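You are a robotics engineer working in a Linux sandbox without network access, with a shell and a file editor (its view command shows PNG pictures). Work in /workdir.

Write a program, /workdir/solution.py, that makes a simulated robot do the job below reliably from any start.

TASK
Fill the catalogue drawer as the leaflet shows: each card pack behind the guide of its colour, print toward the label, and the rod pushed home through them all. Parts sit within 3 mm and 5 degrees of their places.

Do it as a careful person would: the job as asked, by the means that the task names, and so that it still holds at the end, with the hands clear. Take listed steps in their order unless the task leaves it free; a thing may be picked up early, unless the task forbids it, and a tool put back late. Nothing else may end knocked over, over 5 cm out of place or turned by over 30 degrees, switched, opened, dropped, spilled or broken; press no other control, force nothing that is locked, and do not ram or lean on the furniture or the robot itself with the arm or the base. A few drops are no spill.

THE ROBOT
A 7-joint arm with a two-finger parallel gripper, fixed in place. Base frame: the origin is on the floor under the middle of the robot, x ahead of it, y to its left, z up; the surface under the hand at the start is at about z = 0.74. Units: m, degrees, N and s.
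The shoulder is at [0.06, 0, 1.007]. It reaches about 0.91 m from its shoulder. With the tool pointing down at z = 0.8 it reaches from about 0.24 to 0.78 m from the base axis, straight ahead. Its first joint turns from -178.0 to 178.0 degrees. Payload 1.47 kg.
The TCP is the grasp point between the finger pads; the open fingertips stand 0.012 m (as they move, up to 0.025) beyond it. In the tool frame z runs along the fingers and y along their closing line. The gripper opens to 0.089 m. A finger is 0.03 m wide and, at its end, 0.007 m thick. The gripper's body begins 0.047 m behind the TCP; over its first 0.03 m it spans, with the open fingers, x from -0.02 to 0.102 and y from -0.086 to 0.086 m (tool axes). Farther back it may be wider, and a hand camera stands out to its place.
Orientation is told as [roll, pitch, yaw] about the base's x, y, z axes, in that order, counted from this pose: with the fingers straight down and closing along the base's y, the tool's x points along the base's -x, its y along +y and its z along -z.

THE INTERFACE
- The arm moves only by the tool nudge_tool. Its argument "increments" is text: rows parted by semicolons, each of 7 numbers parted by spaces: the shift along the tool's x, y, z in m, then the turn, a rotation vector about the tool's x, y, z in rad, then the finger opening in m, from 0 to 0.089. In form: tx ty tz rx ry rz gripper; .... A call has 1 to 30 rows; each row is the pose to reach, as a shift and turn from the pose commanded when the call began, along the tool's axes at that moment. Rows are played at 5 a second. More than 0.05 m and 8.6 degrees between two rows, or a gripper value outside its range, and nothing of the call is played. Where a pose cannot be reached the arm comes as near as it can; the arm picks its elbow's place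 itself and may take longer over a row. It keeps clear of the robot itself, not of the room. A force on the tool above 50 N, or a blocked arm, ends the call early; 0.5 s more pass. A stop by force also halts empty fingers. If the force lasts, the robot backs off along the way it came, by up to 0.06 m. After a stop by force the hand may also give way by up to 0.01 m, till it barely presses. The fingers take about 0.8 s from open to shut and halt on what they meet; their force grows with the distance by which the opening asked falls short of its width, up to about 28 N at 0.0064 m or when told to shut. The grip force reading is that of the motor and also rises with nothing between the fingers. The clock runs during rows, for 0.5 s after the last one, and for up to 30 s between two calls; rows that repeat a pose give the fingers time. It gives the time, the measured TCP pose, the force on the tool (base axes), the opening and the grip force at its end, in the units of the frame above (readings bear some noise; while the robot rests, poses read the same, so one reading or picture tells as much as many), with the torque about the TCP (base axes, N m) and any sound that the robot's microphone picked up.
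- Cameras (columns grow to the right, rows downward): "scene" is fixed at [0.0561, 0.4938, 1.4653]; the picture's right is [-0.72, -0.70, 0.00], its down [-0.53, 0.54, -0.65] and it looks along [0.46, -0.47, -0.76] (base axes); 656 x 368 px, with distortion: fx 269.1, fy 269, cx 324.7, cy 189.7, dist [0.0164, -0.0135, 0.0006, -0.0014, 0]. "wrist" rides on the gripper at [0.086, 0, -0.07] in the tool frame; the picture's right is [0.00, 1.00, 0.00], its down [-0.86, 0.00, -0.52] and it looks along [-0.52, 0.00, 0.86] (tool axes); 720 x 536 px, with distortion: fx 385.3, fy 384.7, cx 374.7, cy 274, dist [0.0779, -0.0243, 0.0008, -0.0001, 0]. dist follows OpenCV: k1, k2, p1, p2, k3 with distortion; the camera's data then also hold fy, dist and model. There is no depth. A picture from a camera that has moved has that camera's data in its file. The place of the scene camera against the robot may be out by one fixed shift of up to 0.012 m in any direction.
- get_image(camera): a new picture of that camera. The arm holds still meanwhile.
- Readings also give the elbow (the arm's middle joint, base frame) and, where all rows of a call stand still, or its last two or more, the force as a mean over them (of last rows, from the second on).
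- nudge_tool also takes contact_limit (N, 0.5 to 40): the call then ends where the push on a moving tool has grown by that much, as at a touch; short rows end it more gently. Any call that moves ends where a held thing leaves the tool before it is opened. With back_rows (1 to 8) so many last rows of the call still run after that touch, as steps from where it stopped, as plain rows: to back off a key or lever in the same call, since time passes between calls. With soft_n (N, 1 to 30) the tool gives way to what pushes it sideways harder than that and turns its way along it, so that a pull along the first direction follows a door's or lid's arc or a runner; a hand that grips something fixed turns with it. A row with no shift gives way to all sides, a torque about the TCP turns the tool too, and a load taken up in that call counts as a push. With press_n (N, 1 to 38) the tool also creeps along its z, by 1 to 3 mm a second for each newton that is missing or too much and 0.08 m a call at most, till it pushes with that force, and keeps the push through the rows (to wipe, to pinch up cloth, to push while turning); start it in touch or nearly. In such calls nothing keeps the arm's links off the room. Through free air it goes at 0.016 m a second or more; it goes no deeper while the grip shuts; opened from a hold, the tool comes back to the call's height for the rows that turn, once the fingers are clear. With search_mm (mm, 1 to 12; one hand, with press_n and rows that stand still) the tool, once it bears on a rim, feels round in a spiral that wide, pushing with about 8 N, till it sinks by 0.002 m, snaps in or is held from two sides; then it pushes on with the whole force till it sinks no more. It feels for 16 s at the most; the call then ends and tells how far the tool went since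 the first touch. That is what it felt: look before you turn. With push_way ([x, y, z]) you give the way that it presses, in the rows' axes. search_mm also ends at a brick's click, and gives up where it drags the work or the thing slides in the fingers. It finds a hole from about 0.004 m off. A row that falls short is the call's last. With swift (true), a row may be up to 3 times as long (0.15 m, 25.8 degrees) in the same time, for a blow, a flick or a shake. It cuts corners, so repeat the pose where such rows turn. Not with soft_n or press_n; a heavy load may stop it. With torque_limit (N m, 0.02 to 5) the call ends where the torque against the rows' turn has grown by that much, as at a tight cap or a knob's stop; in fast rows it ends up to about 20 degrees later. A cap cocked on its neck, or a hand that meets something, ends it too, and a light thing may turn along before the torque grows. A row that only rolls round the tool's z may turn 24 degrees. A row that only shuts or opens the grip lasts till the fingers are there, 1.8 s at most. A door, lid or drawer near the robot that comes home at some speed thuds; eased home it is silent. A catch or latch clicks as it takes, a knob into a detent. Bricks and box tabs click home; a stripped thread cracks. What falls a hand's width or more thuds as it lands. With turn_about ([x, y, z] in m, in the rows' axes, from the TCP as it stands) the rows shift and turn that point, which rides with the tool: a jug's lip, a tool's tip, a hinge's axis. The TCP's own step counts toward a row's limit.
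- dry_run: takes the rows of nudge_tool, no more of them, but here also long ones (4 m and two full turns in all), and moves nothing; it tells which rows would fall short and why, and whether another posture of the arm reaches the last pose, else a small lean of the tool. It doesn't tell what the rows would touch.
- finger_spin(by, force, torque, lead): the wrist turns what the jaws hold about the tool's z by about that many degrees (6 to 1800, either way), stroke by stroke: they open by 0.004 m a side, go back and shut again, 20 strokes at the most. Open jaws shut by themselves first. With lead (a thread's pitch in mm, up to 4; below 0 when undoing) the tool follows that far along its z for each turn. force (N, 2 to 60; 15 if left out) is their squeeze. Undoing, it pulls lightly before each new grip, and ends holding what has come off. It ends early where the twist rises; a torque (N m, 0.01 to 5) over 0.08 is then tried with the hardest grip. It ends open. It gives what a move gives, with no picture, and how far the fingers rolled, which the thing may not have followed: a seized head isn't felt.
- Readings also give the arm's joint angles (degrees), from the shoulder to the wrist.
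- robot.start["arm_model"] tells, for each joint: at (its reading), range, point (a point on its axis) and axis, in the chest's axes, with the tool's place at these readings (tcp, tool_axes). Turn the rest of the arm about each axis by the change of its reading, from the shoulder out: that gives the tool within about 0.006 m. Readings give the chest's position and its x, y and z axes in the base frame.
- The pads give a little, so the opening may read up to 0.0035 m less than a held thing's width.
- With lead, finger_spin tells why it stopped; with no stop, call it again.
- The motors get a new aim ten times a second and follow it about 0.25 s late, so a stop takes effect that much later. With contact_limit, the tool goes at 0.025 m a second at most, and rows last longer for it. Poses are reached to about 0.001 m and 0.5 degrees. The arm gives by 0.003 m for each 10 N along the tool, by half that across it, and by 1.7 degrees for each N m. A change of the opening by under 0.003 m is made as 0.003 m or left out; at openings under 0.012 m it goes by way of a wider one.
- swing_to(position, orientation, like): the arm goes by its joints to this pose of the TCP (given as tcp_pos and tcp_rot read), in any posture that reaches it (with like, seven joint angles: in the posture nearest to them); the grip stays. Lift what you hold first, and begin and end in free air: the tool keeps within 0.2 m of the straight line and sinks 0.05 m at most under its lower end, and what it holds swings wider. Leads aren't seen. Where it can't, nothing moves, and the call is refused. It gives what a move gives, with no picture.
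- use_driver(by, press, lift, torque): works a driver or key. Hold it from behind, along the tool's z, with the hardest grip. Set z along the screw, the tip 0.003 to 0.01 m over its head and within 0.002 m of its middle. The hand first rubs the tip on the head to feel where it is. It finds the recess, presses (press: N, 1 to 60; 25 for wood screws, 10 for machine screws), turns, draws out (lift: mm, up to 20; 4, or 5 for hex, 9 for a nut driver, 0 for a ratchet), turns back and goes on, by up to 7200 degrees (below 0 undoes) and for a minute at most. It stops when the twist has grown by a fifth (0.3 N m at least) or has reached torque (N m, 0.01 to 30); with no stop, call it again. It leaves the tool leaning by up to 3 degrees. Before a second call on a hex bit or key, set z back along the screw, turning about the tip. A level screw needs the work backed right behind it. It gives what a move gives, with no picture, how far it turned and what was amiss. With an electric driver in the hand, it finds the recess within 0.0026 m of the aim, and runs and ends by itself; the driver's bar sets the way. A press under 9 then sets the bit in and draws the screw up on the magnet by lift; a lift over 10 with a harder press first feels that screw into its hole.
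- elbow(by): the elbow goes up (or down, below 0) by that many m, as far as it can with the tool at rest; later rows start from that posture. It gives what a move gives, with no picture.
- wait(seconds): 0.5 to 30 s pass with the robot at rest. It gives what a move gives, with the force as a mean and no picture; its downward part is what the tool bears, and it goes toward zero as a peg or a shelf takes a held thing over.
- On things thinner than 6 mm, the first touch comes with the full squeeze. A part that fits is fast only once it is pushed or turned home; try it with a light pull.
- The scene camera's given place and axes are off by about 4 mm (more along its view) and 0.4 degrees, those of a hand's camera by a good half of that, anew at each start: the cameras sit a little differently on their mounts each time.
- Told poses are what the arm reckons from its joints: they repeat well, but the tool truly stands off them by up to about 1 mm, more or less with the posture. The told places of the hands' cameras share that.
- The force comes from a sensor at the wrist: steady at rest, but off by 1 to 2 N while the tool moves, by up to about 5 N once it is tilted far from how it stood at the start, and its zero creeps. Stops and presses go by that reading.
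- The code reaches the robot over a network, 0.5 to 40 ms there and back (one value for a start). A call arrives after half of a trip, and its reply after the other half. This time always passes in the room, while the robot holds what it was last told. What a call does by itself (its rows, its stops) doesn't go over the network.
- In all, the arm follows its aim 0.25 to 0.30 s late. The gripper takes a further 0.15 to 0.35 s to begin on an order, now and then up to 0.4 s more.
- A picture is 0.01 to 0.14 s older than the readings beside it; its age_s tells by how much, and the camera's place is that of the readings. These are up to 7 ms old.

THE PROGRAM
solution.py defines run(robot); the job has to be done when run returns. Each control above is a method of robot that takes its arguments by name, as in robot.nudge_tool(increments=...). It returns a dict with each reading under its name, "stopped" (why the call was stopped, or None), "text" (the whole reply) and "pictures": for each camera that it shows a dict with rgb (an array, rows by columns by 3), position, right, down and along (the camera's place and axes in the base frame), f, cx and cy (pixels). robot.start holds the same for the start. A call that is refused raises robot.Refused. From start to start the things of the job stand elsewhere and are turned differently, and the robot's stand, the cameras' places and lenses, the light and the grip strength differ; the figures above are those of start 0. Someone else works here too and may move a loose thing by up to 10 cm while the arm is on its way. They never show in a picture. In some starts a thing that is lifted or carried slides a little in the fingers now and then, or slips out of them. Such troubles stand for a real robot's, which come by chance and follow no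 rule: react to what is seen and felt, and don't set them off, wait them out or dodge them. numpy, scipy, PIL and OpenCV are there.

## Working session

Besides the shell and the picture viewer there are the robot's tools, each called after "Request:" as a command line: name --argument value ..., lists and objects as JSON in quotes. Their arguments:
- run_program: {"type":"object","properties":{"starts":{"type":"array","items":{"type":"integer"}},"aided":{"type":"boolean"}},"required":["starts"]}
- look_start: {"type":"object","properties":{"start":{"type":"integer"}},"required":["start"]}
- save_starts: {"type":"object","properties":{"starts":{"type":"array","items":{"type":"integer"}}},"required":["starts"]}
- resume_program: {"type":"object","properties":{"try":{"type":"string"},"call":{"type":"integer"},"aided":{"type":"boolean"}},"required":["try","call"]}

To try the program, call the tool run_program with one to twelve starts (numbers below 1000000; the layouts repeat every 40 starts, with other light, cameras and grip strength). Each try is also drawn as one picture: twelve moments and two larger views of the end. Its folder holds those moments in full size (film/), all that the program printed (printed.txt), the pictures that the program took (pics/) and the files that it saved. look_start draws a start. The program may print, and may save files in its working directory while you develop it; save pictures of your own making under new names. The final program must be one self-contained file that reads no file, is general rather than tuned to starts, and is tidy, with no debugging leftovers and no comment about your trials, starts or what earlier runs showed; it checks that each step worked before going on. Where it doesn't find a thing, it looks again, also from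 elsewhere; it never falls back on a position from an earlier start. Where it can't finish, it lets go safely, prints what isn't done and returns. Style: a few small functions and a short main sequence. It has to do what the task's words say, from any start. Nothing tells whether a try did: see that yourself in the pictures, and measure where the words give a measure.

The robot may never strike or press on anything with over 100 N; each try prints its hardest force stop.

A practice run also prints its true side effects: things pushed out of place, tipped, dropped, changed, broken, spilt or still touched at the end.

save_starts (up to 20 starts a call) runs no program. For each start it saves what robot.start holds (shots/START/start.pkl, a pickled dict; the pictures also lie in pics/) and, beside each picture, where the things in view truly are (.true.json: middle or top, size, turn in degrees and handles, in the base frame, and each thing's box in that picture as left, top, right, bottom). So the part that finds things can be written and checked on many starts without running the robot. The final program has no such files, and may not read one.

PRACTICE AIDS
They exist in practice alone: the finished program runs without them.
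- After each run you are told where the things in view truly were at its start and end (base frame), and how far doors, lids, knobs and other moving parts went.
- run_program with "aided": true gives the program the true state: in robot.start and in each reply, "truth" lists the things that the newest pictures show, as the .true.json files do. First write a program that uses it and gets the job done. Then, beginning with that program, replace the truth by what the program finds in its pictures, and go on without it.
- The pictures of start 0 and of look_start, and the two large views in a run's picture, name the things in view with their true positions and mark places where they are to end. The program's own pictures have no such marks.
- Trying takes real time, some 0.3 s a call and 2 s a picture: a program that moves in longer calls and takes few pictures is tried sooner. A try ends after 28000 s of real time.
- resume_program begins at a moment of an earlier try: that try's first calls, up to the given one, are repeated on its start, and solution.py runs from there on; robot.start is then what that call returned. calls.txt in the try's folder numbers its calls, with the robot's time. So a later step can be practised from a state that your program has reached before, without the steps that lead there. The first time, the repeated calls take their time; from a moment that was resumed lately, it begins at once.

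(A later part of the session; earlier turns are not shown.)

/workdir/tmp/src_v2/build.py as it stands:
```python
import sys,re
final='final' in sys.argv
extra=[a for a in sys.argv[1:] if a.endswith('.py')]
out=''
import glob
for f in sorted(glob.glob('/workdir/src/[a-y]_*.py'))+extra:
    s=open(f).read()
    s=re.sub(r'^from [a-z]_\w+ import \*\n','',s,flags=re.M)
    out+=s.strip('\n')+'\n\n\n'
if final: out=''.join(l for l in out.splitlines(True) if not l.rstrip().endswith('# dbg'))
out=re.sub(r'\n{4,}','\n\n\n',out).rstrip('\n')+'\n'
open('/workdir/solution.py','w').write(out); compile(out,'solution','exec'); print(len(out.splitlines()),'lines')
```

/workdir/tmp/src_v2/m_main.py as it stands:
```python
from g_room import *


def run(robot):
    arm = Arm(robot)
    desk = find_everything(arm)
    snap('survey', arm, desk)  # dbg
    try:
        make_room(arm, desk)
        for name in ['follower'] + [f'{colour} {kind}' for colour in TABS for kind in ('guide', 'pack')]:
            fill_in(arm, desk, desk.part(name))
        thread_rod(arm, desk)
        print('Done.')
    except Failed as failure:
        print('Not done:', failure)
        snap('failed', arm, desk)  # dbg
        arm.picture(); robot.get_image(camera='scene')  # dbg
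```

```bash
cd /workdir && cat src/b_find.py src/d_job.py
```

```text
from a_core import *


def edge_field(view, pixels):
    """The strength and direction of edges, as complex numbers with twice the angle of the edge's normal."""
    image = view.sample(pixels, cv2.GaussianBlur(view.rgb, (0, 0), 1))
    slope = (cv2.Sobel(image, -1, 1, 0) + 1j * cv2.Sobel(image, -1, 0, 1)) / 8
    field = (slope ** 2).sum(-1)
    return field / (np.abs(field) + 0.025 ** 2)


def whiteness(view, pixels):
    darkest = view.rgb.min(2)
    return np.clip(5 * (view.sample(pixels, darkest) / np.median(darkest) - 1.1), 0, 1)


def top_view(views, height, feature):
    """A feature of the pictures, laid on the level plane at a height and averaged over the views."""
    total, count = 0, 0.5
    points = np.dstack([GRID, np.full(GRID.shape[:2], TABLE + height)])
    for view in views:
        pixels = view.project(points)
        seen = cv2.erode(view.sample(pixels, view.free), np.ones((3, 3)))
        total, count = total + seen * feature(view, pixels), count + seen
    return total / count


def best_place(layers, allowed, yaws=range(0, 360, 3)):
    """The pose on the table at which the layers, each (map, points, weights, order of the angle), agree best."""
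    best, place = -np.inf, None
    spectra = [fft.fft2(np.complex64(layer[0])) for layer in layers]
    for yaw in yaws:
        product = 0
        for spectrum, (_, points, weights, order) in zip(spectra, layers):
            kernel = np.zeros(allowed.shape, np.complex64)
            columns, rows = np.rint(apply(pose(yaw=yaw), points)[:, :2] / CELL).astype(int).T
            np.add.at(kernel, (rows, columns), weights * np.exp(1j * order * np.radians(yaw)))
            product = product + spectrum * fft.fft2(kernel).conj()
        score = np.where(allowed, fft.ifft2(product).real, -np.inf)
        peak = np.unravel_index(np.argmax(score), score.shape)
        if score[peak] > best:
            best, place = score[peak], pose(*GRID[peak], TABLE, yaw=yaw)
    return place


def search(thing, views, things, *where):
    """Finds a thing, with what it carries, by its level edges."""
    points, directions = thing.edges(things)
    heights = np.where(np.abs(directions[:, 2]) < 0.5, 4 * np.round(points[:, 2] / 4), 0)
    levels = [heights == h for h in np.unique(heights) if h > 7 and np.sum(heights == h) > 40]
    weights = -(directions[:, 0] + 1j * directions[:, 1]) ** 2 / np.sum(levels)
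    layers = [(top_view(views, points[on, 2].mean(), edge_field), points[on], weights[on], 2) for on in levels]
    thing.move_to(best_place(layers, *where))
    fit(thing, views, things, ON_TABLE, reaches=(8, 6, 4))
    return best_fit(thing, views, things)


def near(place, radius):
    return np.linalg.norm(GRID - place[:2, 3], axis=2) < radius


def find_leaflet(views, allowed):
    points = cloud(range(-228, 229, 4), range(-16, 32, 4), 0)
    paper = (np.abs(points[:, 0]) < 210) & (points[:, 1] >= 0)
    weights = np.where(paper, 1 / paper.sum(), -1 / (~paper).sum())
    return best_place([(top_view(views, 10, whiteness), points, weights, 0)], allowed)


def colour_of(part, views, things):
    box = part.boxes[0]
    across, heights = ((-1.2, 1.2), (64, 68, 72)) if box[1] < 2 else ((-3, 0, 3), box[5] + 0.1)
    points = apply(part.pose, cloud(across, range(-56, 57, 8), heights))
    samples = [view.sample(view.project(points))[view.sees(points, things)] for view in views]
    return np.median(np.vstack([np.ones(3), *samples]), axis=0)


def print_contrast(pack, side, views, things):
    """How strongly a title stands out on one face of a pack, in each view that shows the face well."""
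    patch = lattice(12.2 * side, side * np.arange(-54, -10), np.arange(53, 74))[0]
    points, contrasts = apply(pack.pose, patch), []
    for view in views:
        eye = apply(inv(pack.pose), view.pose[:3, 3]) - (0, 0, 60)
        if side * eye[0] > 0.3 * np.linalg.norm(eye) and view.sees(points.reshape(-1, 3), things).all():
            face = view.sample(view.project(points)).mean(2)
            ink = (face[:, :4].max(1) + face[:, -4:].max(1)) / 2 - face[:, 6:-6].mean(1)
            contrasts.append(ink.mean() / face.mean())
    return contrasts


def name_parts(parts, views, things, palette):
    """Gives each part the name and shape that go with its colour. Returns the worst colour error."""
    colours = [colour_of(part, views, things) for part in parts]
    ratios = np.log(colours)[:, None] - np.log(list(palette.values()))
    ratios -= ratios.mean((0, 1))
    errors = np.linalg.norm(ratios - 0.7 * ratios.mean(2, keepdims=True), axis=2)
    rows, columns = linear_sum_assignment(errors)
    for part, colour, column in zip(parts, colours, columns):
        part.name, part.colour = list(palette)[column], colour
        if part.name == 'follower':
            part.boxes = FOLLOWER
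    return errors[rows, columns].max()


def turn_round(parts):
    for part in parts:
        part.place = part.place @ pose(yaw=180)


def face_packs(stand, views, things):
    """Turns the parts of a pack stand so that their x axes point out of the printed faces."""
    packs = [part for part in stand.load(things) if part.name != 'follower']
    front, back = (np.median([c for pack in packs for c in print_contrast(pack, side, views, things)] or [0.02])
                   for side in (1, -1))
    log('print', round(front, 3), round(back, 3))  # dbg
    if back > front:
        turn_round(stand.load(things))


def tab_shows(guide, turn, views, things):
    """The share of a tab's upper edge that the views show, with the guide turned by so much."""
    rim = Thing('tab', [(*guide.boxes[1][:4], 93.5, 94)], guide.pose @ pose(yaw=turn))
    return fit(rim, views, [thing for thing in things if thing is not guide], (1, 0, 0, 0, 0, 0), (3, 2))


def face_guides(stand, views, things):
    """Adds the tabs, and turns the guides so that their tabs are on the sides that the leaflet shows."""
    guides = stand.load(things)
    for guide in guides:
        middle = TABS[guide.name.split()[0]]
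        guide.boxes = GUIDE + [(-1, 1, middle - 22.5, middle + 22.5, 75, 94)]
    if sum(tab_shows(guide, 180, views, []) - tab_shows(guide, 0, views, []) for guide in guides) > 0:
        turn_round(guides)
from c_arm import *

# The hand's body in the tool's frame, and the lengths of a finger with its thickness there.
HAND = [(-20, 20, -70, 70, -77, -47), (20, 104, -45, 45, -90, -47), (-48, 48, -48, 48, -200, -100)]
FINGER = {(8, 25): 7, (-22, 8): 14, (-32, -22): 17.5, (-42, -32): 24.5, (-64, -42): 42}


def shortening(opening):
    """How much the fingers draw back as they open."""
    return np.interp(opening, (40, 60, 75, 89), (0, 3.6, 7.7, 13))


def clear(tool, opening, things, but=None):
    """Tells whether the hand is clear of the table and the things at this pose."""
    fingers = [(-15, 15, *sorted((side * opening / 2, side * (opening / 2 + thickness))), *length - shortening(opening))
               for side in (-1, 1) for length, thickness in FINGER.items()]
    close = [thing for thing in things if apart(thing.pose, tool) < 450]
    return lowest(HAND, tool) > TABLE + 10 and lowest(fingers, tool) > TABLE and not any(
        thing is not but and thing.meets(fingers, tool, 1.5) or thing.meets(HAND, tool, 5) for thing in close)


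# ---------------------------------------------------------------- finding things

class Desk:
    """What is known about the things on the table."""

    def __init__(self):
        self.drawer = Thing('drawer', DRAWER, pose(), faint=RIBS_AND_PULL)
        self.rest = Thing('rod rest', REST, pose())
        self.rod = Thing('rod', ROD, pose(z=32), self.rest)
        self.leaflet = Thing('leaflet', LEAFLET, pose())
        self.stands, self.things = [], [self.drawer, self.rest, self.rod]
        for name, base, part, count, pitch in [('guide stand', GUIDE_STAND, GUIDE, 7, 36)] + \
                2 * [('pack stand', PACK_STAND, PACK, 4, 56)]:
            stand = Thing(name, base, pose())
            self.stands.append(stand)
            self.things += [stand] + [Thing('part', part, pose(pitch * (slot - (count - 1) / 2), 0, 6), stand)
                                      for slot in range(count)]

    def part(self, name):
        return next(thing for thing in self.things if thing.name == name)


def sweep(arm, azimuths, radius):
    if azimuth(arm.pose) > np.mean(azimuths):
        azimuths = azimuths[::-1]
    return [view for angle in azimuths
            for view in arm.look(apply(pose(yaw=angle), (radius, 0, TABLE)), distance=520)]


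def close_views(arm, thing):
    """Pictures of a thing from both its ends, and for the drawer with the hand turned both ways."""
    if thing.name == 'rod rest':
        return arm.look(apply(thing.pose, (-120, 0, 30)))
    views = []
    for side in (-1, 1):
        point = apply(thing.pose, (side * {'pack stand': 110, 'guide stand': 70}.get(thing.name, 0), 0, 60))
        views += arm.look(point, azimuth(thing.pose) + side * 65 * (thing.name == 'drawer'), distance=300)
    return views


def survey(arm, views):
    """Finds everything in the views and in closer ones. Returns None if something isn't found."""
    desk, free = Desk(), np.ones(GRID.shape[:2], bool)
    for thing in [desk.drawer, *desk.stands, desk.rest]:
        family = [thing] + thing.load(desk.things)
        search(thing, views, family, free & near(desk.drawer.pose, 450) if thing is desk.rest else free)
        close = close_views(arm, thing)
        views += close
        search(thing, views, family, free & near(thing.pose, 150 if thing is not desk.rest else 300))
        best_fit(thing, views, family, reaches=(8, 6, 4, 3, 2, 2), calibrate=thing is desk.drawer)
        quality = best_fit(thing, close, family) if close else 0
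        log(thing.name, round(quality, 2), thing.pose[:2, 3], round(yaw_of(thing.pose), 1), arm.mount)  # dbg
        if quality < 0.4:
            return None
        free &= ~near(thing.pose, 100)
    guide_stand, *pack_stands = desk.stands
    worst = max(name_parts(guide_stand.load(desk.things), views, desk.things, GUIDES),
                name_parts([p for stand in pack_stands for p in stand.load(desk.things)], views, desk.things, PACKS))
    log('colours', worst, [t.name for t in desk.things if t.carrier])  # dbg
    if worst > 0.25:
        return None
    face_guides(guide_stand, views, desk.things)
    for stand in pack_stands:
        face_packs(stand, views, desk.things)
    desk.leaflet.move_to(find_leaflet(views, near(desk.drawer.pose, 380)))
    log('leaflet', desk.leaflet.pose[:2, 3], yaw_of(desk.leaflet.pose))  # dbg
    desk.things.append(desk.leaflet)
    return desk


def find_everything(arm):
    views = [arm.picture()]
    arm.travel(fingertips(*arm.pose[:2, 3], TABLE + 330, azimuth(arm.pose), 0), height=330)
    arm.robot.elbow(by=0.2)
    for azimuths, radius in (((-50, -25, 0, 25, 50), 600), ((-85, -62, -37, -12, 12, 37, 62, 85), 680),
                             ((-75, -50, -25, 0, 25, 50, 75), 520)):
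        views += sweep(arm, azimuths, radius)
        desk = survey(arm, views)
        if desk:
            return desk
        views = []
    raise Failed('the things of the job were not found')


def stands_still(arm, desk, thing, view):
    """Fits a thing on the table to a new picture. If it has been moved, finds it anew and returns False."""
    before = thing.pose
    quality = best_fit(thing, [view], desk.things)
    log('  ', thing.name, round(quality, 2), (inv(before) @ thing.pose)[:2, 3], round(yaw_of(inv(before) @ thing.pose), 1))  # dbg
    if quality > 0.48 and apart(before, thing.pose) < 4:
        return True
    thing.move_to(before)
    find_again(arm, desk, thing)
    return apart(before, thing.pose) < 2 and abs(yaw_of(inv(before) @ thing.pose)) < 1


def find_again(arm, desk, thing):
    """Looks for a thing round the place where it stood, if need be from several sides."""
    before, views = thing.pose, []
    for x, y in ((0, 0), (-90, -60), (90, -60), (0, 90)):
        views += arm.look(apply(before, (x, y, 60)), distance=360)
        quality = search(thing, views, desk.things, near(before, 150), yaw_of(before) + np.arange(-60, 61, 3)) \
            if views else 0
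        log('AGAIN', thing.name, round(quality, 2), (inv(before) @ thing.pose)[:2, 3], round(yaw_of(inv(before) @ thing.pose), 1))  # dbg
        snap('again', arm, desk)  # dbg
        if quality > 0.6 - 0.05 * len(views):
            return
    raise Failed(f'the {thing.name} was not found again')
```

```bash
cd /workdir && cat src/e_parts.py src/f_rod.py
```

```text
from d_job import *


# ---------------------------------------------------------------- guides and packs

def place_of(name):
    """Where a part belongs, in the drawer's frame."""
    if name == 'follower':
        return pose(-126.5, 0, 14)
    colour, kind = name.split()
    return pose(SLOTS[list(TABS).index(colour)] - (15.2 if colour == 'white' else 16) * (kind == 'pack'), 0, 14)


def height_for(part):
    """How high the fingertips go with a part: one that lay loose may hang down from them."""
    return SWING if part.carrier is None else CARRY


def can_take(arm, desk, part, grip, width):
    tool = part.pose @ grip
    return tool[2, 2] < -0.5 and clear(tool, width + 4, desk.things, part) and \
        all(clear(backed(tool, distance), width + 10, desk.things) for distance in (0, 20, 45)) and \
        arm.reaches(tool, raised(backed(tool, 60), height_for(part)))


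def ranked(options, effort, part):
    """The options from easy to hard, shuffled a little after each failed grip so that it isn't just repeated."""
    random = np.random.default_rng(part.fumbles)
    return sorted(options, key=lambda option: effort(option) + random.uniform(0, 15 * part.fumbles))


def plan_grip(arm, desk, part):
    """The best pose of the tool on a part, and how far above its place the part has to be let go; or None."""
    (thickness, _, top), goal = part.size, desk.drawer.pose @ place_of(part.name)
    turns = {side: max(abs(heading_of(place @ fingertips(0, 0, 0, 90 * side, 0)) - azimuth(place))
                       for place in (part.pose, goal)) for side in (1, -1)}
    options = itertools.product((1, -1), (-50, -40, -30, -20, -15, -10, 0, 10, 15, 20, 30, 40, 50),
                                (0, -3, 3, -20, 20, -38, 38, -44, 44, -50, 50))

    def effort(option):
        side, lean, y = option
        return abs(lean - 4) + abs(y) / 2 + max(turns[side] - 90, 0) / 2

    for depth, (side, lean, y) in itertools.product((27, 19, 11), ranked(options, effort, part)):
        grip = fingertips(0, y, top - depth, 90 * side, lean)
        lifts = (z for z in range(37) if clear(pose(z=z) @ goal @ grip, thickness + 6, desk.things, part))
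        if can_take(arm, desk, part, grip, thickness) and \
                clear(pose(z=36) @ goal @ grip, thickness + 6, desk.things, part) and \
                arm.reaches(goal @ grip, raised(goal @ grip, height_for(part))):
            return grip, next(lifts)
    return None


def see_in_stand(arm, desk, part, grip):
    """Looks at a part from over its grip. Tells whether it stands in its stand."""
    for _ in range(3):
        arm.opening = 89.0
        arm.travel(raised(part.pose @ grip, CARRY))
        view = arm.picture()
        if stands_still(arm, desk, part.carrier, view):
            quality = fit(part, [view], desk.things, (1.5, 1 * ('guide' not in part.name), 0, 0, 1, 1), (4, 3, 2))
            snap(part.name, arm, desk)  # dbg
            log('   part', round(quality, 2))  # dbg
            part.move_to(pose(*apply(part.pose, (0, 0, 60))[:2], TABLE + 6, yaw=yaw_of(part.pose)))
            return quality > 0.4
    return False


def fetch(arm, part, grip, width):
    """Takes a part and draws it out. Returns False if the hand meets something or doesn't get hold of the part."""
    log(part.name, 'grip', apply(grip, (0, 0, 25)), angles_of(grip), 't', arm.state['time_s'])  # dbg
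    tool, opening = part.pose @ grip, width + 10
    arm.opening = opening
    arm.travel(backed(tool, 60), height_for(part))
    arm.move(tool, step=5, contact_limit=5)
    held = apart(arm.pose, tool) < 7 and arm.take(part, grip, width)
    if not held:
        part.fumbles += 1
        arm.grip(opening)
    arm.move(backed(arm.aim, 30), step=8)
    return held


def set_down(arm, desk, part, place):
    """Stands the held part at a place in the drawer's frame and draws the hand back."""
    tool = desk.drawer.pose @ place @ inv(part.place)
    arm.travel(pose(z=35) @ tool, SWING)
    arm.move(pose(z=-4) @ tool, step=3, contact_limit=3)
    log('SET DOWN', part.name, (arm.pose - tool)[:3, 3], arm.state['force'])  # dbg
    arm.grip(arm.held + 10)
    part.hand_over(None)
    arm.move(arm.aim @ pose(z=-60), step=10)


def hold_at(desk, part, x=0.0, y=0.0, z=0.0, tilt=0.0):
    """The tool's pose with the held part off its place, its foot at height z and tilted about its leading corner."""
    half, x = part.boxes[0][3], place_of(part.name)[0, 3] + x
    return desk.drawer.pose @ pose(x, y + half, z, -tilt) @ pose(y=-half) @ inv(part.place)


def offset(desk, part):
    """Where a part is, from its place."""
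    return inv(desk.drawer.pose @ place_of(part.name)) @ part.pose


def see_hold(desk, part, view):
    """Fits the held part to a picture, and tells whether it fits. Only a pack's top shows how it has slid."""
    held = part.place
    if 'pack' in part.name:
        shifts = [(0, y + 1.2 * roll, 0, roll) for roll in (0, -5, 5, -10, 10) for y in (0, -6, 6)]
        quality = best_fit(part, [view], desk.things, (1, 4, 3, 3, 0, 0.5), shifts, reaches=(12, 8, 4, 3))
    else:
        quality = fit(part, [view], desk.things, (1.5, 0, 0, 0, 0, 0.4), reaches=(8, 5, 3, 2))
    log('   hand', round(quality, 2), (inv(held) @ part.place)[:3, 3], angles_of(inv(held) @ part.place))  # dbg
    if quality < (0.7 if 'pack' in part.name else 0.45):
        part.place = held
    return part.place is not held


def square_up(arm, desk, guide):
    """Presses the held guide's foot on the drawer's front, and lets it settle there between the loosened fingers."""
    x = 117 - place_of(guide.name)[0, 3]
    arm.travel(hold_at(desk, guide, x, z=150), SWING)
    arm.move(hold_at(desk, guide, x, z=94), step=2, contact_limit=20)
    hangs = offset(desk, guide)[2, 3] - 80
    log('   squared', offset(desk, guide)[:3, 3] - (x, 0, 80), arm.state['force'])  # dbg
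    if apply(inv(guide.place), (0, 0, 25))[2] + hangs < 64:
        arm.grip(6)
        arm.move(hold_at(desk, guide, x, z=94), step=3)
        arm.grip(0)
        if not arm.held:
            raise Dropped('a guide slipped out of the fingers')
    arm.move(hold_at(desk, guide, x, z=150), step=10)


def feel_hold(arm, desk, guide):
    """Finds how far the held guide has slid along its length, by touching the drawer's side with its corner."""
    arm.move(hold_at(desk, guide, -12, -18, 80, 8), step=12)
    if arm.move(hold_at(desk, guide, -12, -18, 55, 8), step=3, contact_limit=3) and \
            not arm.move(hold_at(desk, guide, -12, 12, 55, 8), step=0.8, contact_limit=1.5):
        corner = apply(offset(desk, guide), (0, 67, 0))[1]
        log('   felt', round(63.5 - corner, 1), arm.state['force'])  # dbg
        guide.place = guide.place @ pose(y=63.3 - corner)
    arm.move(hold_at(desk, guide, -12, -10, 80, 8), step=8)


def lower(arm, desk, part, lift):
    """Lowers the held part into its place, a guide with one corner first. Returns False if it catches."""
    def at(*where):
        return hold_at(desk, part, *where)

    def where():  # dbg
        return offset(desk, part)[:3, 3], angles_of(offset(desk, part)), arm.state['force']  # dbg

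    bottom, aside = 14.5 + lift, (0, 0, 0.8, -0.8)[part.misses % 4]
    if 'guide' in part.name:
        arm.move(at(aside, -1.8, 73, 5), step=10)
        touched = arm.move(at(aside, -1.8, 63, 5), at(0, -1.8, 58, 5), step=2, contact_limit=5) and \
            not arm.move(at(0, 4, 58, 5), step=0.8, contact_limit=1.5)
        y = apply(offset(desk, part), (0, 67, 0))[1] - 67
        log('   corner', touched, *where())  # dbg
        if touched and -2.5 < y < 3 and arm.move(at(0, y + 1, 55, 4), at(0, y + 0.6, 49), step=2, contact_limit=8):
            arm.move(at(0, y + 0.3, bottom), step=5, contact_limit=8)
    elif 'pack' in part.name:
        arm.move(at(aside, 0, 112), step=10)
        arm.move(at(aside, 0, 102), at(1.2, 0, 96), at(1.2, 0, 85), at(0, 0, bottom), step=4, contact_limit=5)
    else:
        arm.move(at(2, 0, 74), step=10)
        arm.move(at(2, 0, 45), at(0, 0, bottom), step=4, contact_limit=6)
    log('   down', *where())  # dbg
    return offset(desk, part)[2, 3] < max(lift + 3, 25)


def put(arm, desk, part, lift):
    """Puts the held part into its place. A thick one that has slid or catches is stood on the drawer's front."""
    is_guide = 'guide' in part.name
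    for _ in range(8):
        arm.travel(raised(hold_at(desk, part), CARRY))
        view = arm.picture()
        snap(part.name, arm, desk)  # dbg
        if not stands_still(arm, desk, desk.drawer, view):
            continue
        sure = see_hold(desk, part, view) or 'pack' not in part.name
        if is_guide and part.misses:
            feel_hold(arm, desk, part)
        if sure and lower(arm, desk, part, lift):
            arm.grip(part.size[0] + 6)
            part.carrier, part.place = desk.drawer, place_of(part.name)
            arm.move(raised(arm.aim, 125), step=15)
            return True
        log('CAUGHT', part.name, sure)  # dbg
        part.misses += 1
        if not is_guide:
            set_down(arm, desk, part, ON_FRONT)
            return False
        arm.move(pose(z=35) @ arm.aim, step=8)
        square_up(arm, desk, part)
    raise Failed(f'the {part.name} does not go in')


def is_seated(arm, desk, part):
    """Looks at a part from the front, where its height shows."""
    place = place_of(part.name)
    arm.opening = 89.0
    arm.travel(pose(*45 * desk.drawer.pose[:3, 0]) @ raised(arm.aim, CARRY))
    view = arm.picture()
    stands_still(arm, desk, desk.drawer, view)
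    quality = fit(part, [view], desk.things, (3, 2, 3, 1, 1, 1))
    snap(part.name, arm, desk)  # dbg
    shift = offset(desk, part)
    log('   placed', round(quality, 2), shift[:3, 3], angles_of(shift))  # dbg
    seated = quality > 0.5 and apart(place, part.place) < 2.8
    part.place = place @ pose(*shift[:2, 3] * seated * ('guide' not in part.name))
    return seated


def press_down(arm, desk, part):
    """Presses on a part near both its ends with the shut fingers. Tells whether it is at its full depth then."""
    gaps = []
    for y in (-45, 45, -45):
        top = max(box[5] for box in part.boxes if box[2] < y < box[3])
        tools = [part.pose @ fingertips(0, y, top + 15 * np.sin(np.radians(lean)), heading, lean)
                 for lean in (0, 15, 30) for heading in (90, -90)]
        tool = next((tool for tool in tools if arm.reaches(tool, raised(tool, 150))), None)
        if tool is None:
            return False
        arm.opening = 0
        arm.travel(raised(tool, 150), 150)
        arm.move(pose(z=-3) @ tool, step=3, contact_limit=6)
        gaps.append((arm.pose - tool)[2, 3])
    log('PRESSED', part.name, np.round(gaps, 1))  # dbg
    arm.move(raised(arm.aim, 150), step=15)
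    return np.abs(gaps[1:]).max() < 2.5
from e_parts import *


# ---------------------------------------------------------------- the rod

ROLLS = (0, 15, -15, 30, -30)


def rod_place(depth):
    """The rod's pose in the drawer's frame, with its tip that deep in the hole."""
    return pose(398 - depth, 0, 24)


def rod_grip(roll, lean):
    return pose(roll=roll) @ fingertips(-70, 0, -10, 0, lean)


def rod_push(depth, roll, lean):
    """The tool's pose in the drawer's frame, with the shut fingers at the knob."""
    return rod_place(depth) @ pose(roll=roll) @ fingertips(35.5, 0, -7, 0, np.interp(depth, (130, 240), (lean, -15)))


def plan_rod(arm, desk, yielding=(), give=32):
    """The hand's lean on the rod, and its roll about it to take it and to put it in; None if there is no way.

    The drawer is taken as filled, the stands as empty, and the yielding ones as shifted out of the way."""
    drawer = desk.drawer.pose
    stands = [Thing('stand', stand.boxes + np.array([1, -1, 1, -1, 0, 0]) * give * (stand in yielding), stand.pose)
              for stand in desk.stands]
    if any(thing.meets([(130, 440, -12, 12, 16, 16)], drawer, 9) for thing in (desk.rest, desk.leaflet, *stands)):
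        return None
    things = [Thing('drawer', desk.drawer.solid + CONTENTS, drawer), desk.rest, desk.leaflet, *stands]

    def works(*tools):
        return all(clear(tool, 20, things) for tool in tools) and arm.reaches(raised(tools[0], 130), *tools)

    for lean, roll in itertools.product((0, 20), ROLLS):
        if works(*(drawer @ rod_place(depth) @ rod_grip(roll, lean) for depth in (-25, 70, 150 - lean)),
                 drawer @ rod_push(135 - lean, roll, lean), drawer @ rod_push(272, roll, lean)):
            for first_roll in ROLLS:
                if works(desk.rod.pose @ rod_grip(first_roll, lean)):
                    return lean, first_roll, roll
    return None


def take_rod(arm, desk):
    """Looks at the drawer's front and takes the rod from its rest. Returns the hand's lean and rolls."""
    rod = desk.rod
    for _ in range(4):
        heading = heading_of(desk.drawer.pose @ rod_grip(0, 0))
        stands_still(arm, desk, desk.drawer, *arm.look(apply(desk.drawer.pose, (90, 0, 60)), heading, 260, slant=20))
        snap('front', arm, desk)  # dbg
        view, = arm.look(apply(rod.pose, (-100, 0, 0)), heading_of(rod.pose @ rod_grip(0, 0)), distance=260)
        if not stands_still(arm, desk, desk.rest, view):
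            continue
        quality = fit(rod, [view], desk.things, (5, 1, 0, 0, 0, 0.5))
        plan = plan_rod(arm, desk) or plan_rod(arm, desk, desk.stands, give=3)
        log('rod plan', plan, round(quality, 2), rod.place[:3, 3], 't', arm.state['time_s'])  # dbg
        snap('rod', arm, desk)  # dbg
        if plan is None:
            raise Failed('the rod has no free way in')
        grip = rod_grip(plan[1], plan[0])
        arm.opening = 20.0
        arm.travel(raised(rod.pose @ grip, 130), 130)
        arm.move(raised(rod.pose @ grip, 55), step=10)
        if arm.move(rod.pose @ grip, step=5, contact_limit=5):
            if arm.take(rod, grip, 4.8):
                arm.picture()  # dbg
                snap('rod gripped', arm, desk)  # dbg
                arm.move(pose(z=30) @ arm.aim, step=8)
                return plan
            arm.grip(20)
    raise Failed('the rod could not be taken')


def insert_rod(arm, desk, lean, turn):
    """Puts the held rod so far in that it carries itself, and lets it go. Returns that depth; 0 if the rod catches."""
    rod = desk.rod

    def at(depth, z=0.0):
        return desk.drawer.pose @ pose(z=z) @ rod_place(depth) @ pose(roll=turn) @ inv(rod.place)

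    arm.travel(at(-25, 110), 130)
    arm.picture()  # dbg
    snap('rod over', arm, desk)  # dbg
    if arm.move(at(-25, 30), step=12) and arm.move(at(-25), at(-8), step=4, contact_limit=4):
        if arm.move(at(20), step=2, contact_limit=4):
            arm.move(at(150 - lean), step=4, contact_limit=6)
    tip = apply(inv(desk.drawer.pose) @ rod.pose, (-272, 0, 0))
    log('   rod in', tip, arm.state['force'], arm.state['ft_torque'])  # dbg
    if 126 - tip[0] < 100:
        arm.move(at(-25), at(-25, 30), step=6)
        return 0
    arm.grip(16)
    rod.hand_over(desk.drawer)
    arm.move(raised(arm.aim, 70), step=10)
    return 126 - tip[0]


def put_back(arm, desk, lean, roll):
    """Lays the held rod on its rest again."""
    desk.rod.carrier, desk.rod.place = desk.rest, pose(z=32)
    tool = desk.rod.pose @ rod_grip(roll, lean)
    arm.travel(pose(z=30) @ tool, 130)
    arm.move(tool, step=3, contact_limit=4)
    arm.grip(20)


def push_rod(arm, desk, depth, lean, roll):
    """Pushes on the knob until the rod is home."""
    def at(depth):
        return desk.drawer.pose @ rod_push(depth, roll, lean)

    arm.opening = 0
    arm.move(raised(at(depth - 15), 70), step=20)
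    arm.move(at(depth - 15), step=8)
    arm.move(at(150), at(240), at(266), step=4, contact_limit=8)
    arm.move(at(275), step=1, contact_limit=4)
    depth = 433.5 - apply(inv(desk.drawer.pose) @ arm.pose, (0, 0, 25))[0]
    log('   pushed', round(depth, 1), arm.state['force'])  # dbg
    arm.aim = arm.pose
    arm.move(at(depth - 20), step=8)
    arm.move(raised(arm.aim, 130), step=20)
    if depth < 270:
        raise Failed('the rod is not home')


def thread_rod(arm, desk):
    for _ in range(4):
        lean, first_roll, roll = take_rod(arm, desk)
        depth = insert_rod(arm, desk, lean, roll - first_roll)
        if depth:
            return push_rod(arm, desk, depth, lean, roll)
        put_back(arm, desk, lean, first_roll)
    raise Failed('the rod does not go in')
```

```bash
cd /workdir && cat src/g_room.py src/h_lost.py src/m_main.py
```

```text
from f_rod import *


# ---------------------------------------------------------------- making room

def handles(desk, thing):
    """Where the fingers can hold the empty drawer or a filled stand: each what they hold, their opening and pose."""
    if thing is desk.drawer:
        return [(thing, 30, fingertips(22, y, 34, heading, lean))
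                for lean in (0, 15, -15) for y in (68.5, -68.5) for heading in (0, 180)]
    return [(part, part.size[0] + 14, part.place @ fingertips(0, 0, 40, heading, lean))
            for lean in (0, 15) for part in thing.load(desk.things) for heading in (90, -90)]


def drag(arm, desk, thing, goal):
    """Brings the drawer or a stand to a place nearby, and looks where it has come to stand."""
    if not stands_still(arm, desk, thing, *arm.look(apply(thing.pose, (0, 0, 60)))):
        return

    def effort(handle):
        tool = thing.pose @ handle[2]
        return np.hypot(*tool[:2, 3]) + abs(heading_of(tool) - azimuth(tool)) + 3000 * tool[2, 2]

    for held, opening, grip in sorted(handles(desk, thing), key=effort):
        if clear(thing.pose @ grip, opening, desk.things, held) and \
                arm.reaches(*(raised(place @ grip, z) for z in (0, 130) for place in (thing.pose, goal))):
            break
    else:
        raise Failed(f'the {thing.name} cannot be shifted')
    log('drag', thing.name, held.name, (inv(thing.pose) @ goal)[:2, 3], round(yaw_of(inv(thing.pose) @ goal)), angles_of(grip))  # dbg
    lift = pose(z=12 * (held is thing))
    arm.opening = opening
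    arm.travel(raised(thing.pose @ grip, 120))
    if arm.move(thing.pose @ grip, step=5, contact_limit=5):
        arm.grip(0)
        with contextlib.suppress(Dropped):
            if arm.held and arm.move(lift @ arm.aim, lift @ goal @ grip, goal @ grip, step=4):
                thing.move_to(goal)
        log('   dragged', arm.state['force'], arm.state['ft_torque'])  # dbg
        arm.grip(opening)
    arm.move(raised(arm.aim, 120), step=15)
    find_again(arm, desk, thing)


def nearest_place(desk, thing, home, suits):
    """The free place for a thing, nearest to its home, that suits with a little to spare; None if there is none."""
    start = thing.pose
    others = [other for other in (desk.drawer, desk.rest, desk.rod, desk.leaflet, *desk.stands) if other is not thing]
    moves = sorted((move for move in itertools.product(range(-40, 41, 10), range(-40, 41, 10), range(-26, 27, 2))
                    if np.hypot(*move[:2]) < 43), key=lambda move: np.hypot(*move[:2]) + 2 * abs(move[2]))

    def fits(place):
        thing.move_to(place)
        good = not any(other.meets(thing.solid, place, 6) for other in others) and suits()
        thing.move_to(start)
        return good

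    return next((home @ pose(x, y, yaw=turn) for x, y, turn in moves
                 if all(fits(home @ pose(x, y + error, yaw=turn)) for error in (3, -3))), None)


def arrange(arm, desk, thing, *wishes):
    """Shifts a thing a little, if need be, so that the first of the wishes holds that can be met."""
    home, slack = thing.pose, np.eye(4)
    for _ in range(5):
        for suits in wishes:
            if suits():
                return
            goal = nearest_place(desk, thing, home, suits)
            if goal is not None:
                drag(arm, desk, thing, goal @ slack)
                slack = inv(thing.pose) @ goal @ slack if apart(thing.pose, goal @ slack) < 10 else np.eye(4)
                break
        else:
            break
    raise Failed(f'there is no good place for the {thing.name}')


def make_room(arm, desk):
    """Sees to it that all parts and their places are within reach, and that the rod has a free way."""
    def within_reach(places, lean):
        grips = [fingertips(0, -lean * side, 50, 90 * side, lean) for side in (1, -1)]
        return any(arm.reaches(*(raised(place @ grip, CARRY) for place in places)) for grip in grips)

    def drawer_suits(yielding):
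        return lambda: plan_rod(arm, desk, yielding) and all(
            within_reach([desk.drawer.pose @ place_of(name)], 10) for name in ('follower', 'red guide'))

    def stand_suits(stand, yielding):
        return lambda: plan_rod(arm, desk, yielding) and all(
            any(within_reach([part.pose, desk.drawer.pose @ place_of(part.name)], lean) for lean in (10, 0, 20, 30))
            for part in stand.load(desk.things))

    arrange(arm, desk, desk.drawer, drawer_suits(()), drawer_suits(desk.stands))
    for number, stand in enumerate(desk.stands):
        arrange(arm, desk, stand, stand_suits(stand, desk.stands[number + 1:]))
from g_room import *

# ---------------------------------------------------------------- parts that have fallen or slid

RAYS = lattice(np.arange(-200, 200) / 200, np.arange(-150, 150) / 200, 1)[:, :, 0]


def evidence(view, part, things):
    """For each of the rays: how far it runs free, and whether it meets the part's colour (1), another (-1), or
    one that a known thing explains (0)."""
    rays, frames = RAYS[::2, ::2], [inv(thing.pose) @ view.pose for thing in things]
    depths = [(TABLE - view.pose[2, 3]) / np.minimum(rays @ view.pose[2, :3], -0.01)] + \
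        [ranges(thing.solid, frame[:3, 3], rays @ frame[:3, :3].T) for thing, frame in zip(things, frames)]
    depth, owner = (np.kron(nearest(depths, 0), np.ones((2, 2))) for nearest in (np.min, np.argmin))
    cast = np.mean([thing.colour / PACKS[thing.name] for thing in things if thing.name in PACKS], 0)
    pixels, own = view.pixels(RAYS), np.log(np.add({**PACKS, **LIT_GUIDES}[part.name], 5))
    shade, free = np.log(view.sample(pixels) / cast + 5), view.sample(pixels, view.free) > 0
    light, tint = shade.mean(2), own - own.mean()
    error = shade - np.clip(shade @ tint / (tint @ tint), 0.9, 1.6)[..., None] * tint
    match = np.exp(-error.var(2) / 0.03 ** 2 / 2)
    dark = np.full(free.shape, own.mean() - 0.4 - 3 * np.linalg.norm(tint))
    for region in (free & (owner == number) for number in np.unique(owner[free])):
        if np.percentile(match[region], 30) > 0.4:
            dark[region] = np.percentile(light[region], 60) + 0.05
    return depth, free * (match * (1 + np.clip((light - dark) / 0.12, 0, 1)) - 1 - 0.1 * ('pack' in part.name))


def votes(sight, points):
    """What the evidence of one view says about points in the camera's frame."""
    cells = np.clip(200 * points[..., :2] / points[..., 2:] + (200.5, 150.5), 0, (399, 299)).astype(int)
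    depth, vote = (image[cells[..., 0], cells[..., 1]] for image in sight)
    return vote * (points[..., 2] < depth + 3)


def coverage(size, view, sight, turns, places):
    """How much of the part's colour a box covers in a view, for many turns and places of its middle."""
    steps = [(np.arange(count) + 0.5) * side / count - side / 2 for side, count in zip(size, size // 12 + 1)]
    axes, middles, total = view.pose[:3, :3].T @ turns.as_matrix(), apply(inv(view.pose), places), 0
    for axis in range(3):
        face, facing = cloud(*(0 if i == axis else steps[i] for i in range(3))), (axes[..., axis] * middles).sum(1)
        centres = middles - axes[..., axis] * np.sign(facing)[:, None] * size[axis] / 2
        total += votes(sight, face @ axes.transpose(0, 2, 1) + centres[:, None]).mean(1) * np.abs(facing) / size[axis]
    return total * size[0] * 300 ** 2 / middles[:, 2] ** 3 * (middles[:, 2] > 120)


def likely_poses(part, views, things, point):
    """The poses of a part's middle near a point that cover its colour best, found by a swarm of guesses."""
    sights, random = [(view, evidence(view, part, things)) for view in views], np.random.default_rng(0)
    places = (*point[:2], TABLE) + random.uniform((-220, -220, 0), (220, 220, 170), (250000, 3))
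    weights = np.maximum(np.mean([votes(sight, apply(inv(view.pose), places)) for view, sight in sights], 0), 0.02) ** 3
    places, turns = random.choice(places, 3000, p=weights / weights.sum()), Rotation.random(3000, random)
    scores = np.full(3000, -np.inf)
    for spread, count in zip(np.geomspace(25, 0.7, 200), np.geomspace(3000, 30, 200).astype(int)):
        noise = spread * random.normal(size=(len(scores), 6)) * (random.random((len(scores), 6)) < 0.6)
        trial = turns * Rotation.from_rotvec(1.5 * noise[:, 3:], degrees=True), places + turns.apply(noise[:, :3])
        gained = np.mean([coverage(part.size, *sight, *trial) for sight in sights], 0)
        gained -= abs(trial[1][:, 2] - TABLE) / 1500 * ('pack' in part.name)
        keep = np.argsort(-np.maximum(scores, gained))[:count]
        keep += len(scores) * (gained > scores)[keep]
        turns, places = Rotation.concatenate([turns, trial[0]])[keep], np.vstack([places, trial[1]])[keep]
        scores = np.r_[scores, gained][keep]
    return [pose(*place, *turn.as_euler('xyz', degrees=True)) for place, turn in zip(places[::8], turns[::8])], scores[0]


def marks_agree(part, views, things):
    """How well the views show the part's hole, and its title or tab, where they should be."""
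    found = []
    for view, side in itertools.product(views, (1, -1)):
        points = apply(part.pose, cloud(side * (part.size[0] / 2 + 0.2), (-9, -1.2, 1.2, 9), 10))
        if view.sees(points, things).all():
            left, *middle, right = view.sample(view.project(points))
            found.append(min(np.linalg.norm(middle - (left + right) / 2, axis=1).min() / 0.1, 2) - 1)
        if 'pack' in part.name:
            found += [side * np.sign(contrast - 0.04) for contrast in print_contrast(part, side, [view], things)]
    return np.sum(found) / (len(found) + 1) + (2 * tab_shows(part, 0, views, things) if 'guide' in part.name else 0)


def fit_loose(part, views, things, point):
    """Finds a part that may lie any way. Its marks and its last pose tell apart the half turns that look alike."""
    before, middle, body = part.pose, pose(z=part.size[2] / 2), Thing('body', part.boxes[:1], pose())
    others = [thing for thing in things if thing is not part]
    guesses, cover = likely_poses(part, views, others, point)

    def best_of(guesses):
        fits = []
        for guess in guesses:
            body.place = guess @ inv(middle)
            fits.append((fit(body, views, others + [body], (6, 6, 6, 5, 5, 5), (10, 6, 4, 3, 2)), body.place @ middle))
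        return max(fits, key=lambda result: result[0])

    def agreement(place):
        part.move_to(place)
        return marks_agree(part, views, things) + np.trace(before[:3, :3].T @ place[:3, :3]) / 4

    _, best = best_of(guesses)
    quality, best = best_of(best @ pose(*shift) for shift in np.vstack([np.zeros(3), 8 * np.eye(3), -8 * np.eye(3)]))
    half_turns = pose(), pose(roll=180), pose(pitch=180), pose(yaw=180)
    part.move_to(max((best @ turn @ inv(middle) for turn in half_turns), key=agreement))
    log('LOCATED', part.name, round(quality, 2), round(cover, 2), part.pose[:3, 3], angles_of(part.pose))  # dbg
    return quality * (cover > 0.02)


def locate(arm, desk, part):
    """Looks for a part from four sides, round where it was last and then round where it seems to be."""
    part.hand_over(None)
    last = part.pose
    point = np.r_[apply(last, (0, 0, 37))[:2], TABLE + 50]
    for turn in (90, 70, 110, 50):
        sides = ((-turn, 30), (0, 30), (0, -20), (turn, 30))
        views = [view for heading, slant in sides
                 for view in arm.look(point, azimuth(pose(*point)) + heading, 340, slant)]
        part.move_to(last)
        quality = fit_loose(part, views, desk.things, point) if len(views) > 1 else 0
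        snap('located', arm, desk)  # dbg
        middle = apply(part.pose, (0, 0, 37))
        if quality > (0.55 if np.linalg.norm((middle - point)[:2]) < 80 else 0.85):
            return
        point = middle if quality > 0.3 else point
    raise Failed(f'the {part.name} has fallen and was not found again')


def loose_grips(part):
    """Grips on a part from all sides, on its faces and on its long edges: each with its width and how poor it is."""
    thickness, _, top = part.size
    for side, y in itertools.product((90, -90), (0, -25, 25, -48, 48)):
        for z, lean in itertools.product((17, top / 2, top - 17), range(-180, 180, 15)):
            yield fingertips(0, y, z, side, lean) @ pose(z=10), thickness, abs(y) / 2
        for face, lean, sink in itertools.product((90, -90), range(-45, 46, 15), (14, 10, 6, 3, 2, 1)):
            tips = fingertips(0, y, 15 * abs(np.sin(np.radians(lean))) - sink, side, lean) @ pose(z=shortening(top))
            yield pose(z=top / 2, pitch=face) @ tips, top, abs(y) / 2 + 40 - 2 * sink


def stances(arm, desk, part):
    """How a part can stand at the drawer's front, upright or on end: each way with how poor it is.

    From a good one it can be put in. From a poor one, a thick part can still be turned upright."""
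    _, length, top = part.size
    on_end = [pose(z=length / 2, roll=roll) @ pose(z=-top / 2) for roll in (90, -90)]
    base, ways = (AGAINST_FRONT, on_end) if 'guide' in part.name else (ON_FRONT, on_end + [pose()])
    lies, found = part.pose, []
    for place in (base @ pose(yaw=yaw) @ way for way in ways for yaw in (0, 180)):
        part.move_to(desk.drawer.pose @ place)
        if plan_grip(arm, desk, part):
            found.append((place, 0))
        elif base is ON_FRONT and part.pose[:2, 2] @ part.pose[:2, 3] < -100:
            found.append((place, 200))
    part.move_to(lies)
    return found


def plan_turn(arm, desk, part):
    """A grip on a part that lies awkwardly, its width, and the stance that the part can be brought to; or None."""
    def effort(option):
        (grip, _, poor_grip), (place, poor_stance) = option
        return poor_grip + poor_stance + sum(60 * tool[2, 2] + max(abs(heading_of(tool) - azimuth(tool)) - 90, 0) / 4
                                             for tool in (part.pose @ grip, desk.drawer.pose @ place @ grip))

    others = [thing for thing in desk.things if thing is not part]
    grips = [grip for grip in loose_grips(part) if can_take(arm, desk, part, *grip[:2])]
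    for (grip, width, _), (place, _) in ranked(itertools.product(grips, stances(arm, desk, part)), effort, part):
        tool = desk.drawer.pose @ place @ grip
        if tool[2, 2] < -0.35 and clear(tool, width + 10, others) and arm.reaches(tool, raised(tool, SWING)):
            return grip, width, place
    return None


def turn_up(arm, desk, part):
    """Takes a part that can't be put in as it lies, and stands it at the drawer's front. False if there is no way."""
    for view in arm.look(apply(desk.drawer.pose, (60, 0, 60))):
        stands_still(arm, desk, desk.drawer, view)
    plan = plan_turn(arm, desk, part)
    if plan:
        grip, width, place = plan
        log('REGRASP', width, angles_of(part.pose @ grip), angles_of(place))  # dbg
        if fetch(arm, part, grip, width):
            set_down(arm, desk, part, place)
    return plan is not None


def nudge(arm, desk, part):
    """Draws a part a little way into the open, with the shut fingertips on its upper face."""
    others = [thing for thing in desk.things if thing is not part]
    upper = np.argmax(np.abs(part.pose[2, :3]))
    face = np.eye(3)[upper] * np.sign(part.pose[2, upper]) * part.size / 2
    point = apply(part.pose, face + (0, 0, part.size[2] / 2))
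    ways = [np.degrees(np.arctan2(*part.pose[1::-1, axis])) + turn for axis in {0, 1, 2} - {upper} for turn in (0, 180)]

    def crowding(way):
        return sum(thing.meets(part.boxes, pose(*apply(pose(yaw=way), (distance, 0, 14))) @ part.pose, margin) / distance
                   for thing in others for distance in (15, 45, 130) for margin in (-2, 15))

    for way, lean, turn in itertools.product(sorted(ways, key=crowding), (0, 15, 30), (0, 90, 180, 270)):
        tool = fingertips(*point + (0, 0, 8), way + turn, lean)
        end = pose(*apply(pose(yaw=way), (45, 0, 0))) @ tool
        if all(clear(place, 0, others) and arm.reaches(place, raised(place, CARRY)) for place in (tool, end)):
            log('NUDGE', part.name, point, round(way), lean, turn)  # dbg
            arm.opening = 0
            arm.travel(pose(z=20) @ tool)
            if not arm.move(pose(z=-20) @ tool, step=3, contact_limit=2):
                arm.move(end @ inv(tool) @ arm.aim, step=1.6, press_n=3)
                log('   nudged', (arm.pose - end)[:3, 3], arm.state['force'], arm.state['text'].splitlines()[-1])  # dbg
            arm.aim = arm.pose
            arm.move(pose(z=40) @ arm.aim, step=10)
            return


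def move_in(arm, desk, part, grip, lift):
    """One attempt to bring a part from where it is to its place. Tells whether it was let go there."""
    height = height_for(part)
    if part.carrier and not see_in_stand(arm, desk, part, grip) or not fetch(arm, part, grip, part.size[0]):
        return False
    arm.travel(raised(hold_at(desk, part), height), height)
    return put(arm, desk, part, lift)


def fill_in(arm, desk, part):
    """Puts a part into the drawer and checks it; after a mishap, looks where it is and goes on from there.

    Returns False if the part has to wait until its neighbours are out of the way."""
    nudged = False
    for attempt in range(12):
        if attempt or part.carrier is None:
            locate(arm, desk, part)
        shift = offset(desk, part)
        try:
            if np.linalg.norm(shift[:3, 3]) < 12 and np.trace(shift[:3, :3]) > 2.9:
                part.carrier, part.place = desk.drawer, place_of(part.name)
            elif plan := plan_grip(arm, desk, part):
                move_in(arm, desk, part, *plan)
            elif part.carrier:
                return False
            elif not turn_up(arm, desk, part):
                if nudged:
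                    return False
                nudge(arm, desk, part)
                nudged = True
        except Dropped:
            part.hand_over(None)
            arm.grip(part.size[0] + 14)
        if part.carrier is desk.drawer and (is_seated(arm, desk, part) or press_down(arm, desk, part)):
            return True
    raise Failed(f'the {part.name} does not go in')
from h_lost import *


# ---------------------------------------------------------------- the job

def let_go(arm):
    """Lowers what the fingers hold until it bears on something, and lifts the hand clear."""
    with contextlib.suppress(Dropped):
        if arm.held:
            arm.move(pose(z=TABLE + 20 - arm.aim[2, 3]) @ arm.aim, step=5, contact_limit=3)
            arm.grip(arm.held + 10)
    arm.move(raised(arm.aim, SWING), step=15)


def run(robot):
    arm = Arm(robot)
    to_do = ['follower', *(f'{colour} {kind}' for colour in TABS for kind in ('guide', 'pack')), 'rod']
    try:
        desk = find_everything(arm)
        snap('survey', arm, desk)  # dbg
        make_room(arm, desk)
        for name in 4 * to_do[:-1]:
            if name in to_do and fill_in(arm, desk, desk.part(name)):
                to_do.remove(name)
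        if len(to_do) > 1:
            raise Failed('a part cannot be taken as it lies')
        thread_rod(arm, desk)
        print('The drawer is filled and the rod is home.')
    except (Failed, robot.Refused) as failure:
        print(f'Stopped, as {failure}. Not in place:', ', '.join(to_do))
        snap('failed', arm, desk)  # dbg
        arm.picture(); robot.get_image(camera='scene')  # dbg
    let_go(arm)
```

```bash
cd /workdir/src && python build.py && cat ../tmp/sum.sh && cat ../tmp/x7.py ../tmp/cfg.py ../tmp/stress.py; ls ../tmp/res.py && cat ../tmp/res.py | head -50
```

```text
1450 lines
#!/bin/bash
# short summary of the logs of a batch
for d in /workdir/runs/$1_start*; do echo "== ${d##*start}: $(tail -n 1 $d/printed.txt | cut -c1-80)"; grep -h "CAUGHT\|DROPPED\|PRESSED\|AGAIN\|^drag\|rod in\|pushed\|None\|LOCATED\|REGRASP\|FORCED\|SET DOWN\|NUDGE" $d/log.txt | cut -c1-${2:-110} | head -${3:-14}; done
real_run = run
def run(robot):
    robot = Slippery(robot, int(robot.start['tcp_pos'][0] * 1e4) + SEED)
    rng = robot.rng
    real = globals()['fetch']
    def forced(arm, part, grip, width):
        held = real(arm, part, grip, width)
        if held and part.name in todo:
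            todo.remove(part.name); robot.left = int(rng.integers(*ROWS)); log('FORCED', part.name, robot.left)
        return held
    globals()['fetch'] = forced
    names = ['follower'] + [f'{colour} {kind}' for colour in TABS for kind in ('guide', 'pack')]
    todo = [n for n in names if rng.random() < CHANCE(n)]
    real_run(robot)
SEED, ROWS = 0, (2, 7)
CHANCE = lambda n: 0.5 * ('pack' in n)
class Slippery:
    """Practice only: opens the fingers in the middle of a carry."""
    def __init__(self, robot, seed):
        self.robot, self.rng, self.left, self.width = robot, np.random.default_rng(seed), None, 0.089
    def __getattr__(self, name):
        return getattr(self.robot, name)
    def nudge_tool(self, increments, **options):
        rows = [r.split() for r in increments.split(';')]
        moving = any(abs(float(v)) > 1e-4 for v in rows[-1][:3])
        if self.left is not None and float(rows[0][6]) == 0 and self.width > 0.001 and moving:
            if self.left < len(rows) or options:
                k = 0 if options else self.left
                self.left = None
                rows = (rows + [rows[-1]] * 3)[:k + 4]
                rows = [r[:6] + ['%.4f' % (self.width + 0.01) if i >= k else '0'] for i, r in enumerate(rows)]
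                self.robot.nudge_tool(increments=';'.join(' '.join(r) for r in rows))
                state = self.robot.nudge_tool(increments='0 0 0 0 0 0 0;0 0 0 0 0 0 0')
                state['stopped'] = 'forced release'; self.width = state['width']
                return state
            self.left -= len(rows)
        state = self.robot.nudge_tool(increments=increments, **options)
        self.width = state['width']
        return state
../tmp/res.py
def resume(robot, run_, i, start=0):
    import pickle
    if 'arm_model' not in robot.start:
        robot.start['arm_model'] = pickle.load(open(f'/workdir/shots/{start}/start.pkl', 'rb'))['arm_model']
    arm = Arm(robot)
    tag, count, mount, tool, aim, width, L = pickle.load(open(f'/workdir/runs/{run_}/snaps.pkl', 'rb'))[i]
    desk = Desk(); desk.things.append(desk.leaflet)
    for t, (n, b, p, c, f) in zip(desk.things, L): t.name, t.boxes, t.faint, t.carrier, t.place = n, b, f, None, p
    for t, (n, b, p, c, f) in zip(desk.things, L):
        if c is not None: t.carrier = desk.things[c] if isinstance(c, int) else Thing('hand', [], tool); t.move_to(p)
    import os
    col = pickle.load(open(f'/workdir/runs/{run_}/colours.pkl', 'rb')) if os.path.exists(f'/workdir/runs/{run_}/colours.pkl') else {k: np.array(v) * 0.009 for k, v in PACKS.items()}
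    for t in desk.things: t.colour = col.get(t.name)
    arm.mount[:] = mount; arm.count = 0
    print('resumed', tag, np.abs(tool - arm.pose)[:3, 3])
    if width < 60: arm.opening = 0
    return arm, desk
```

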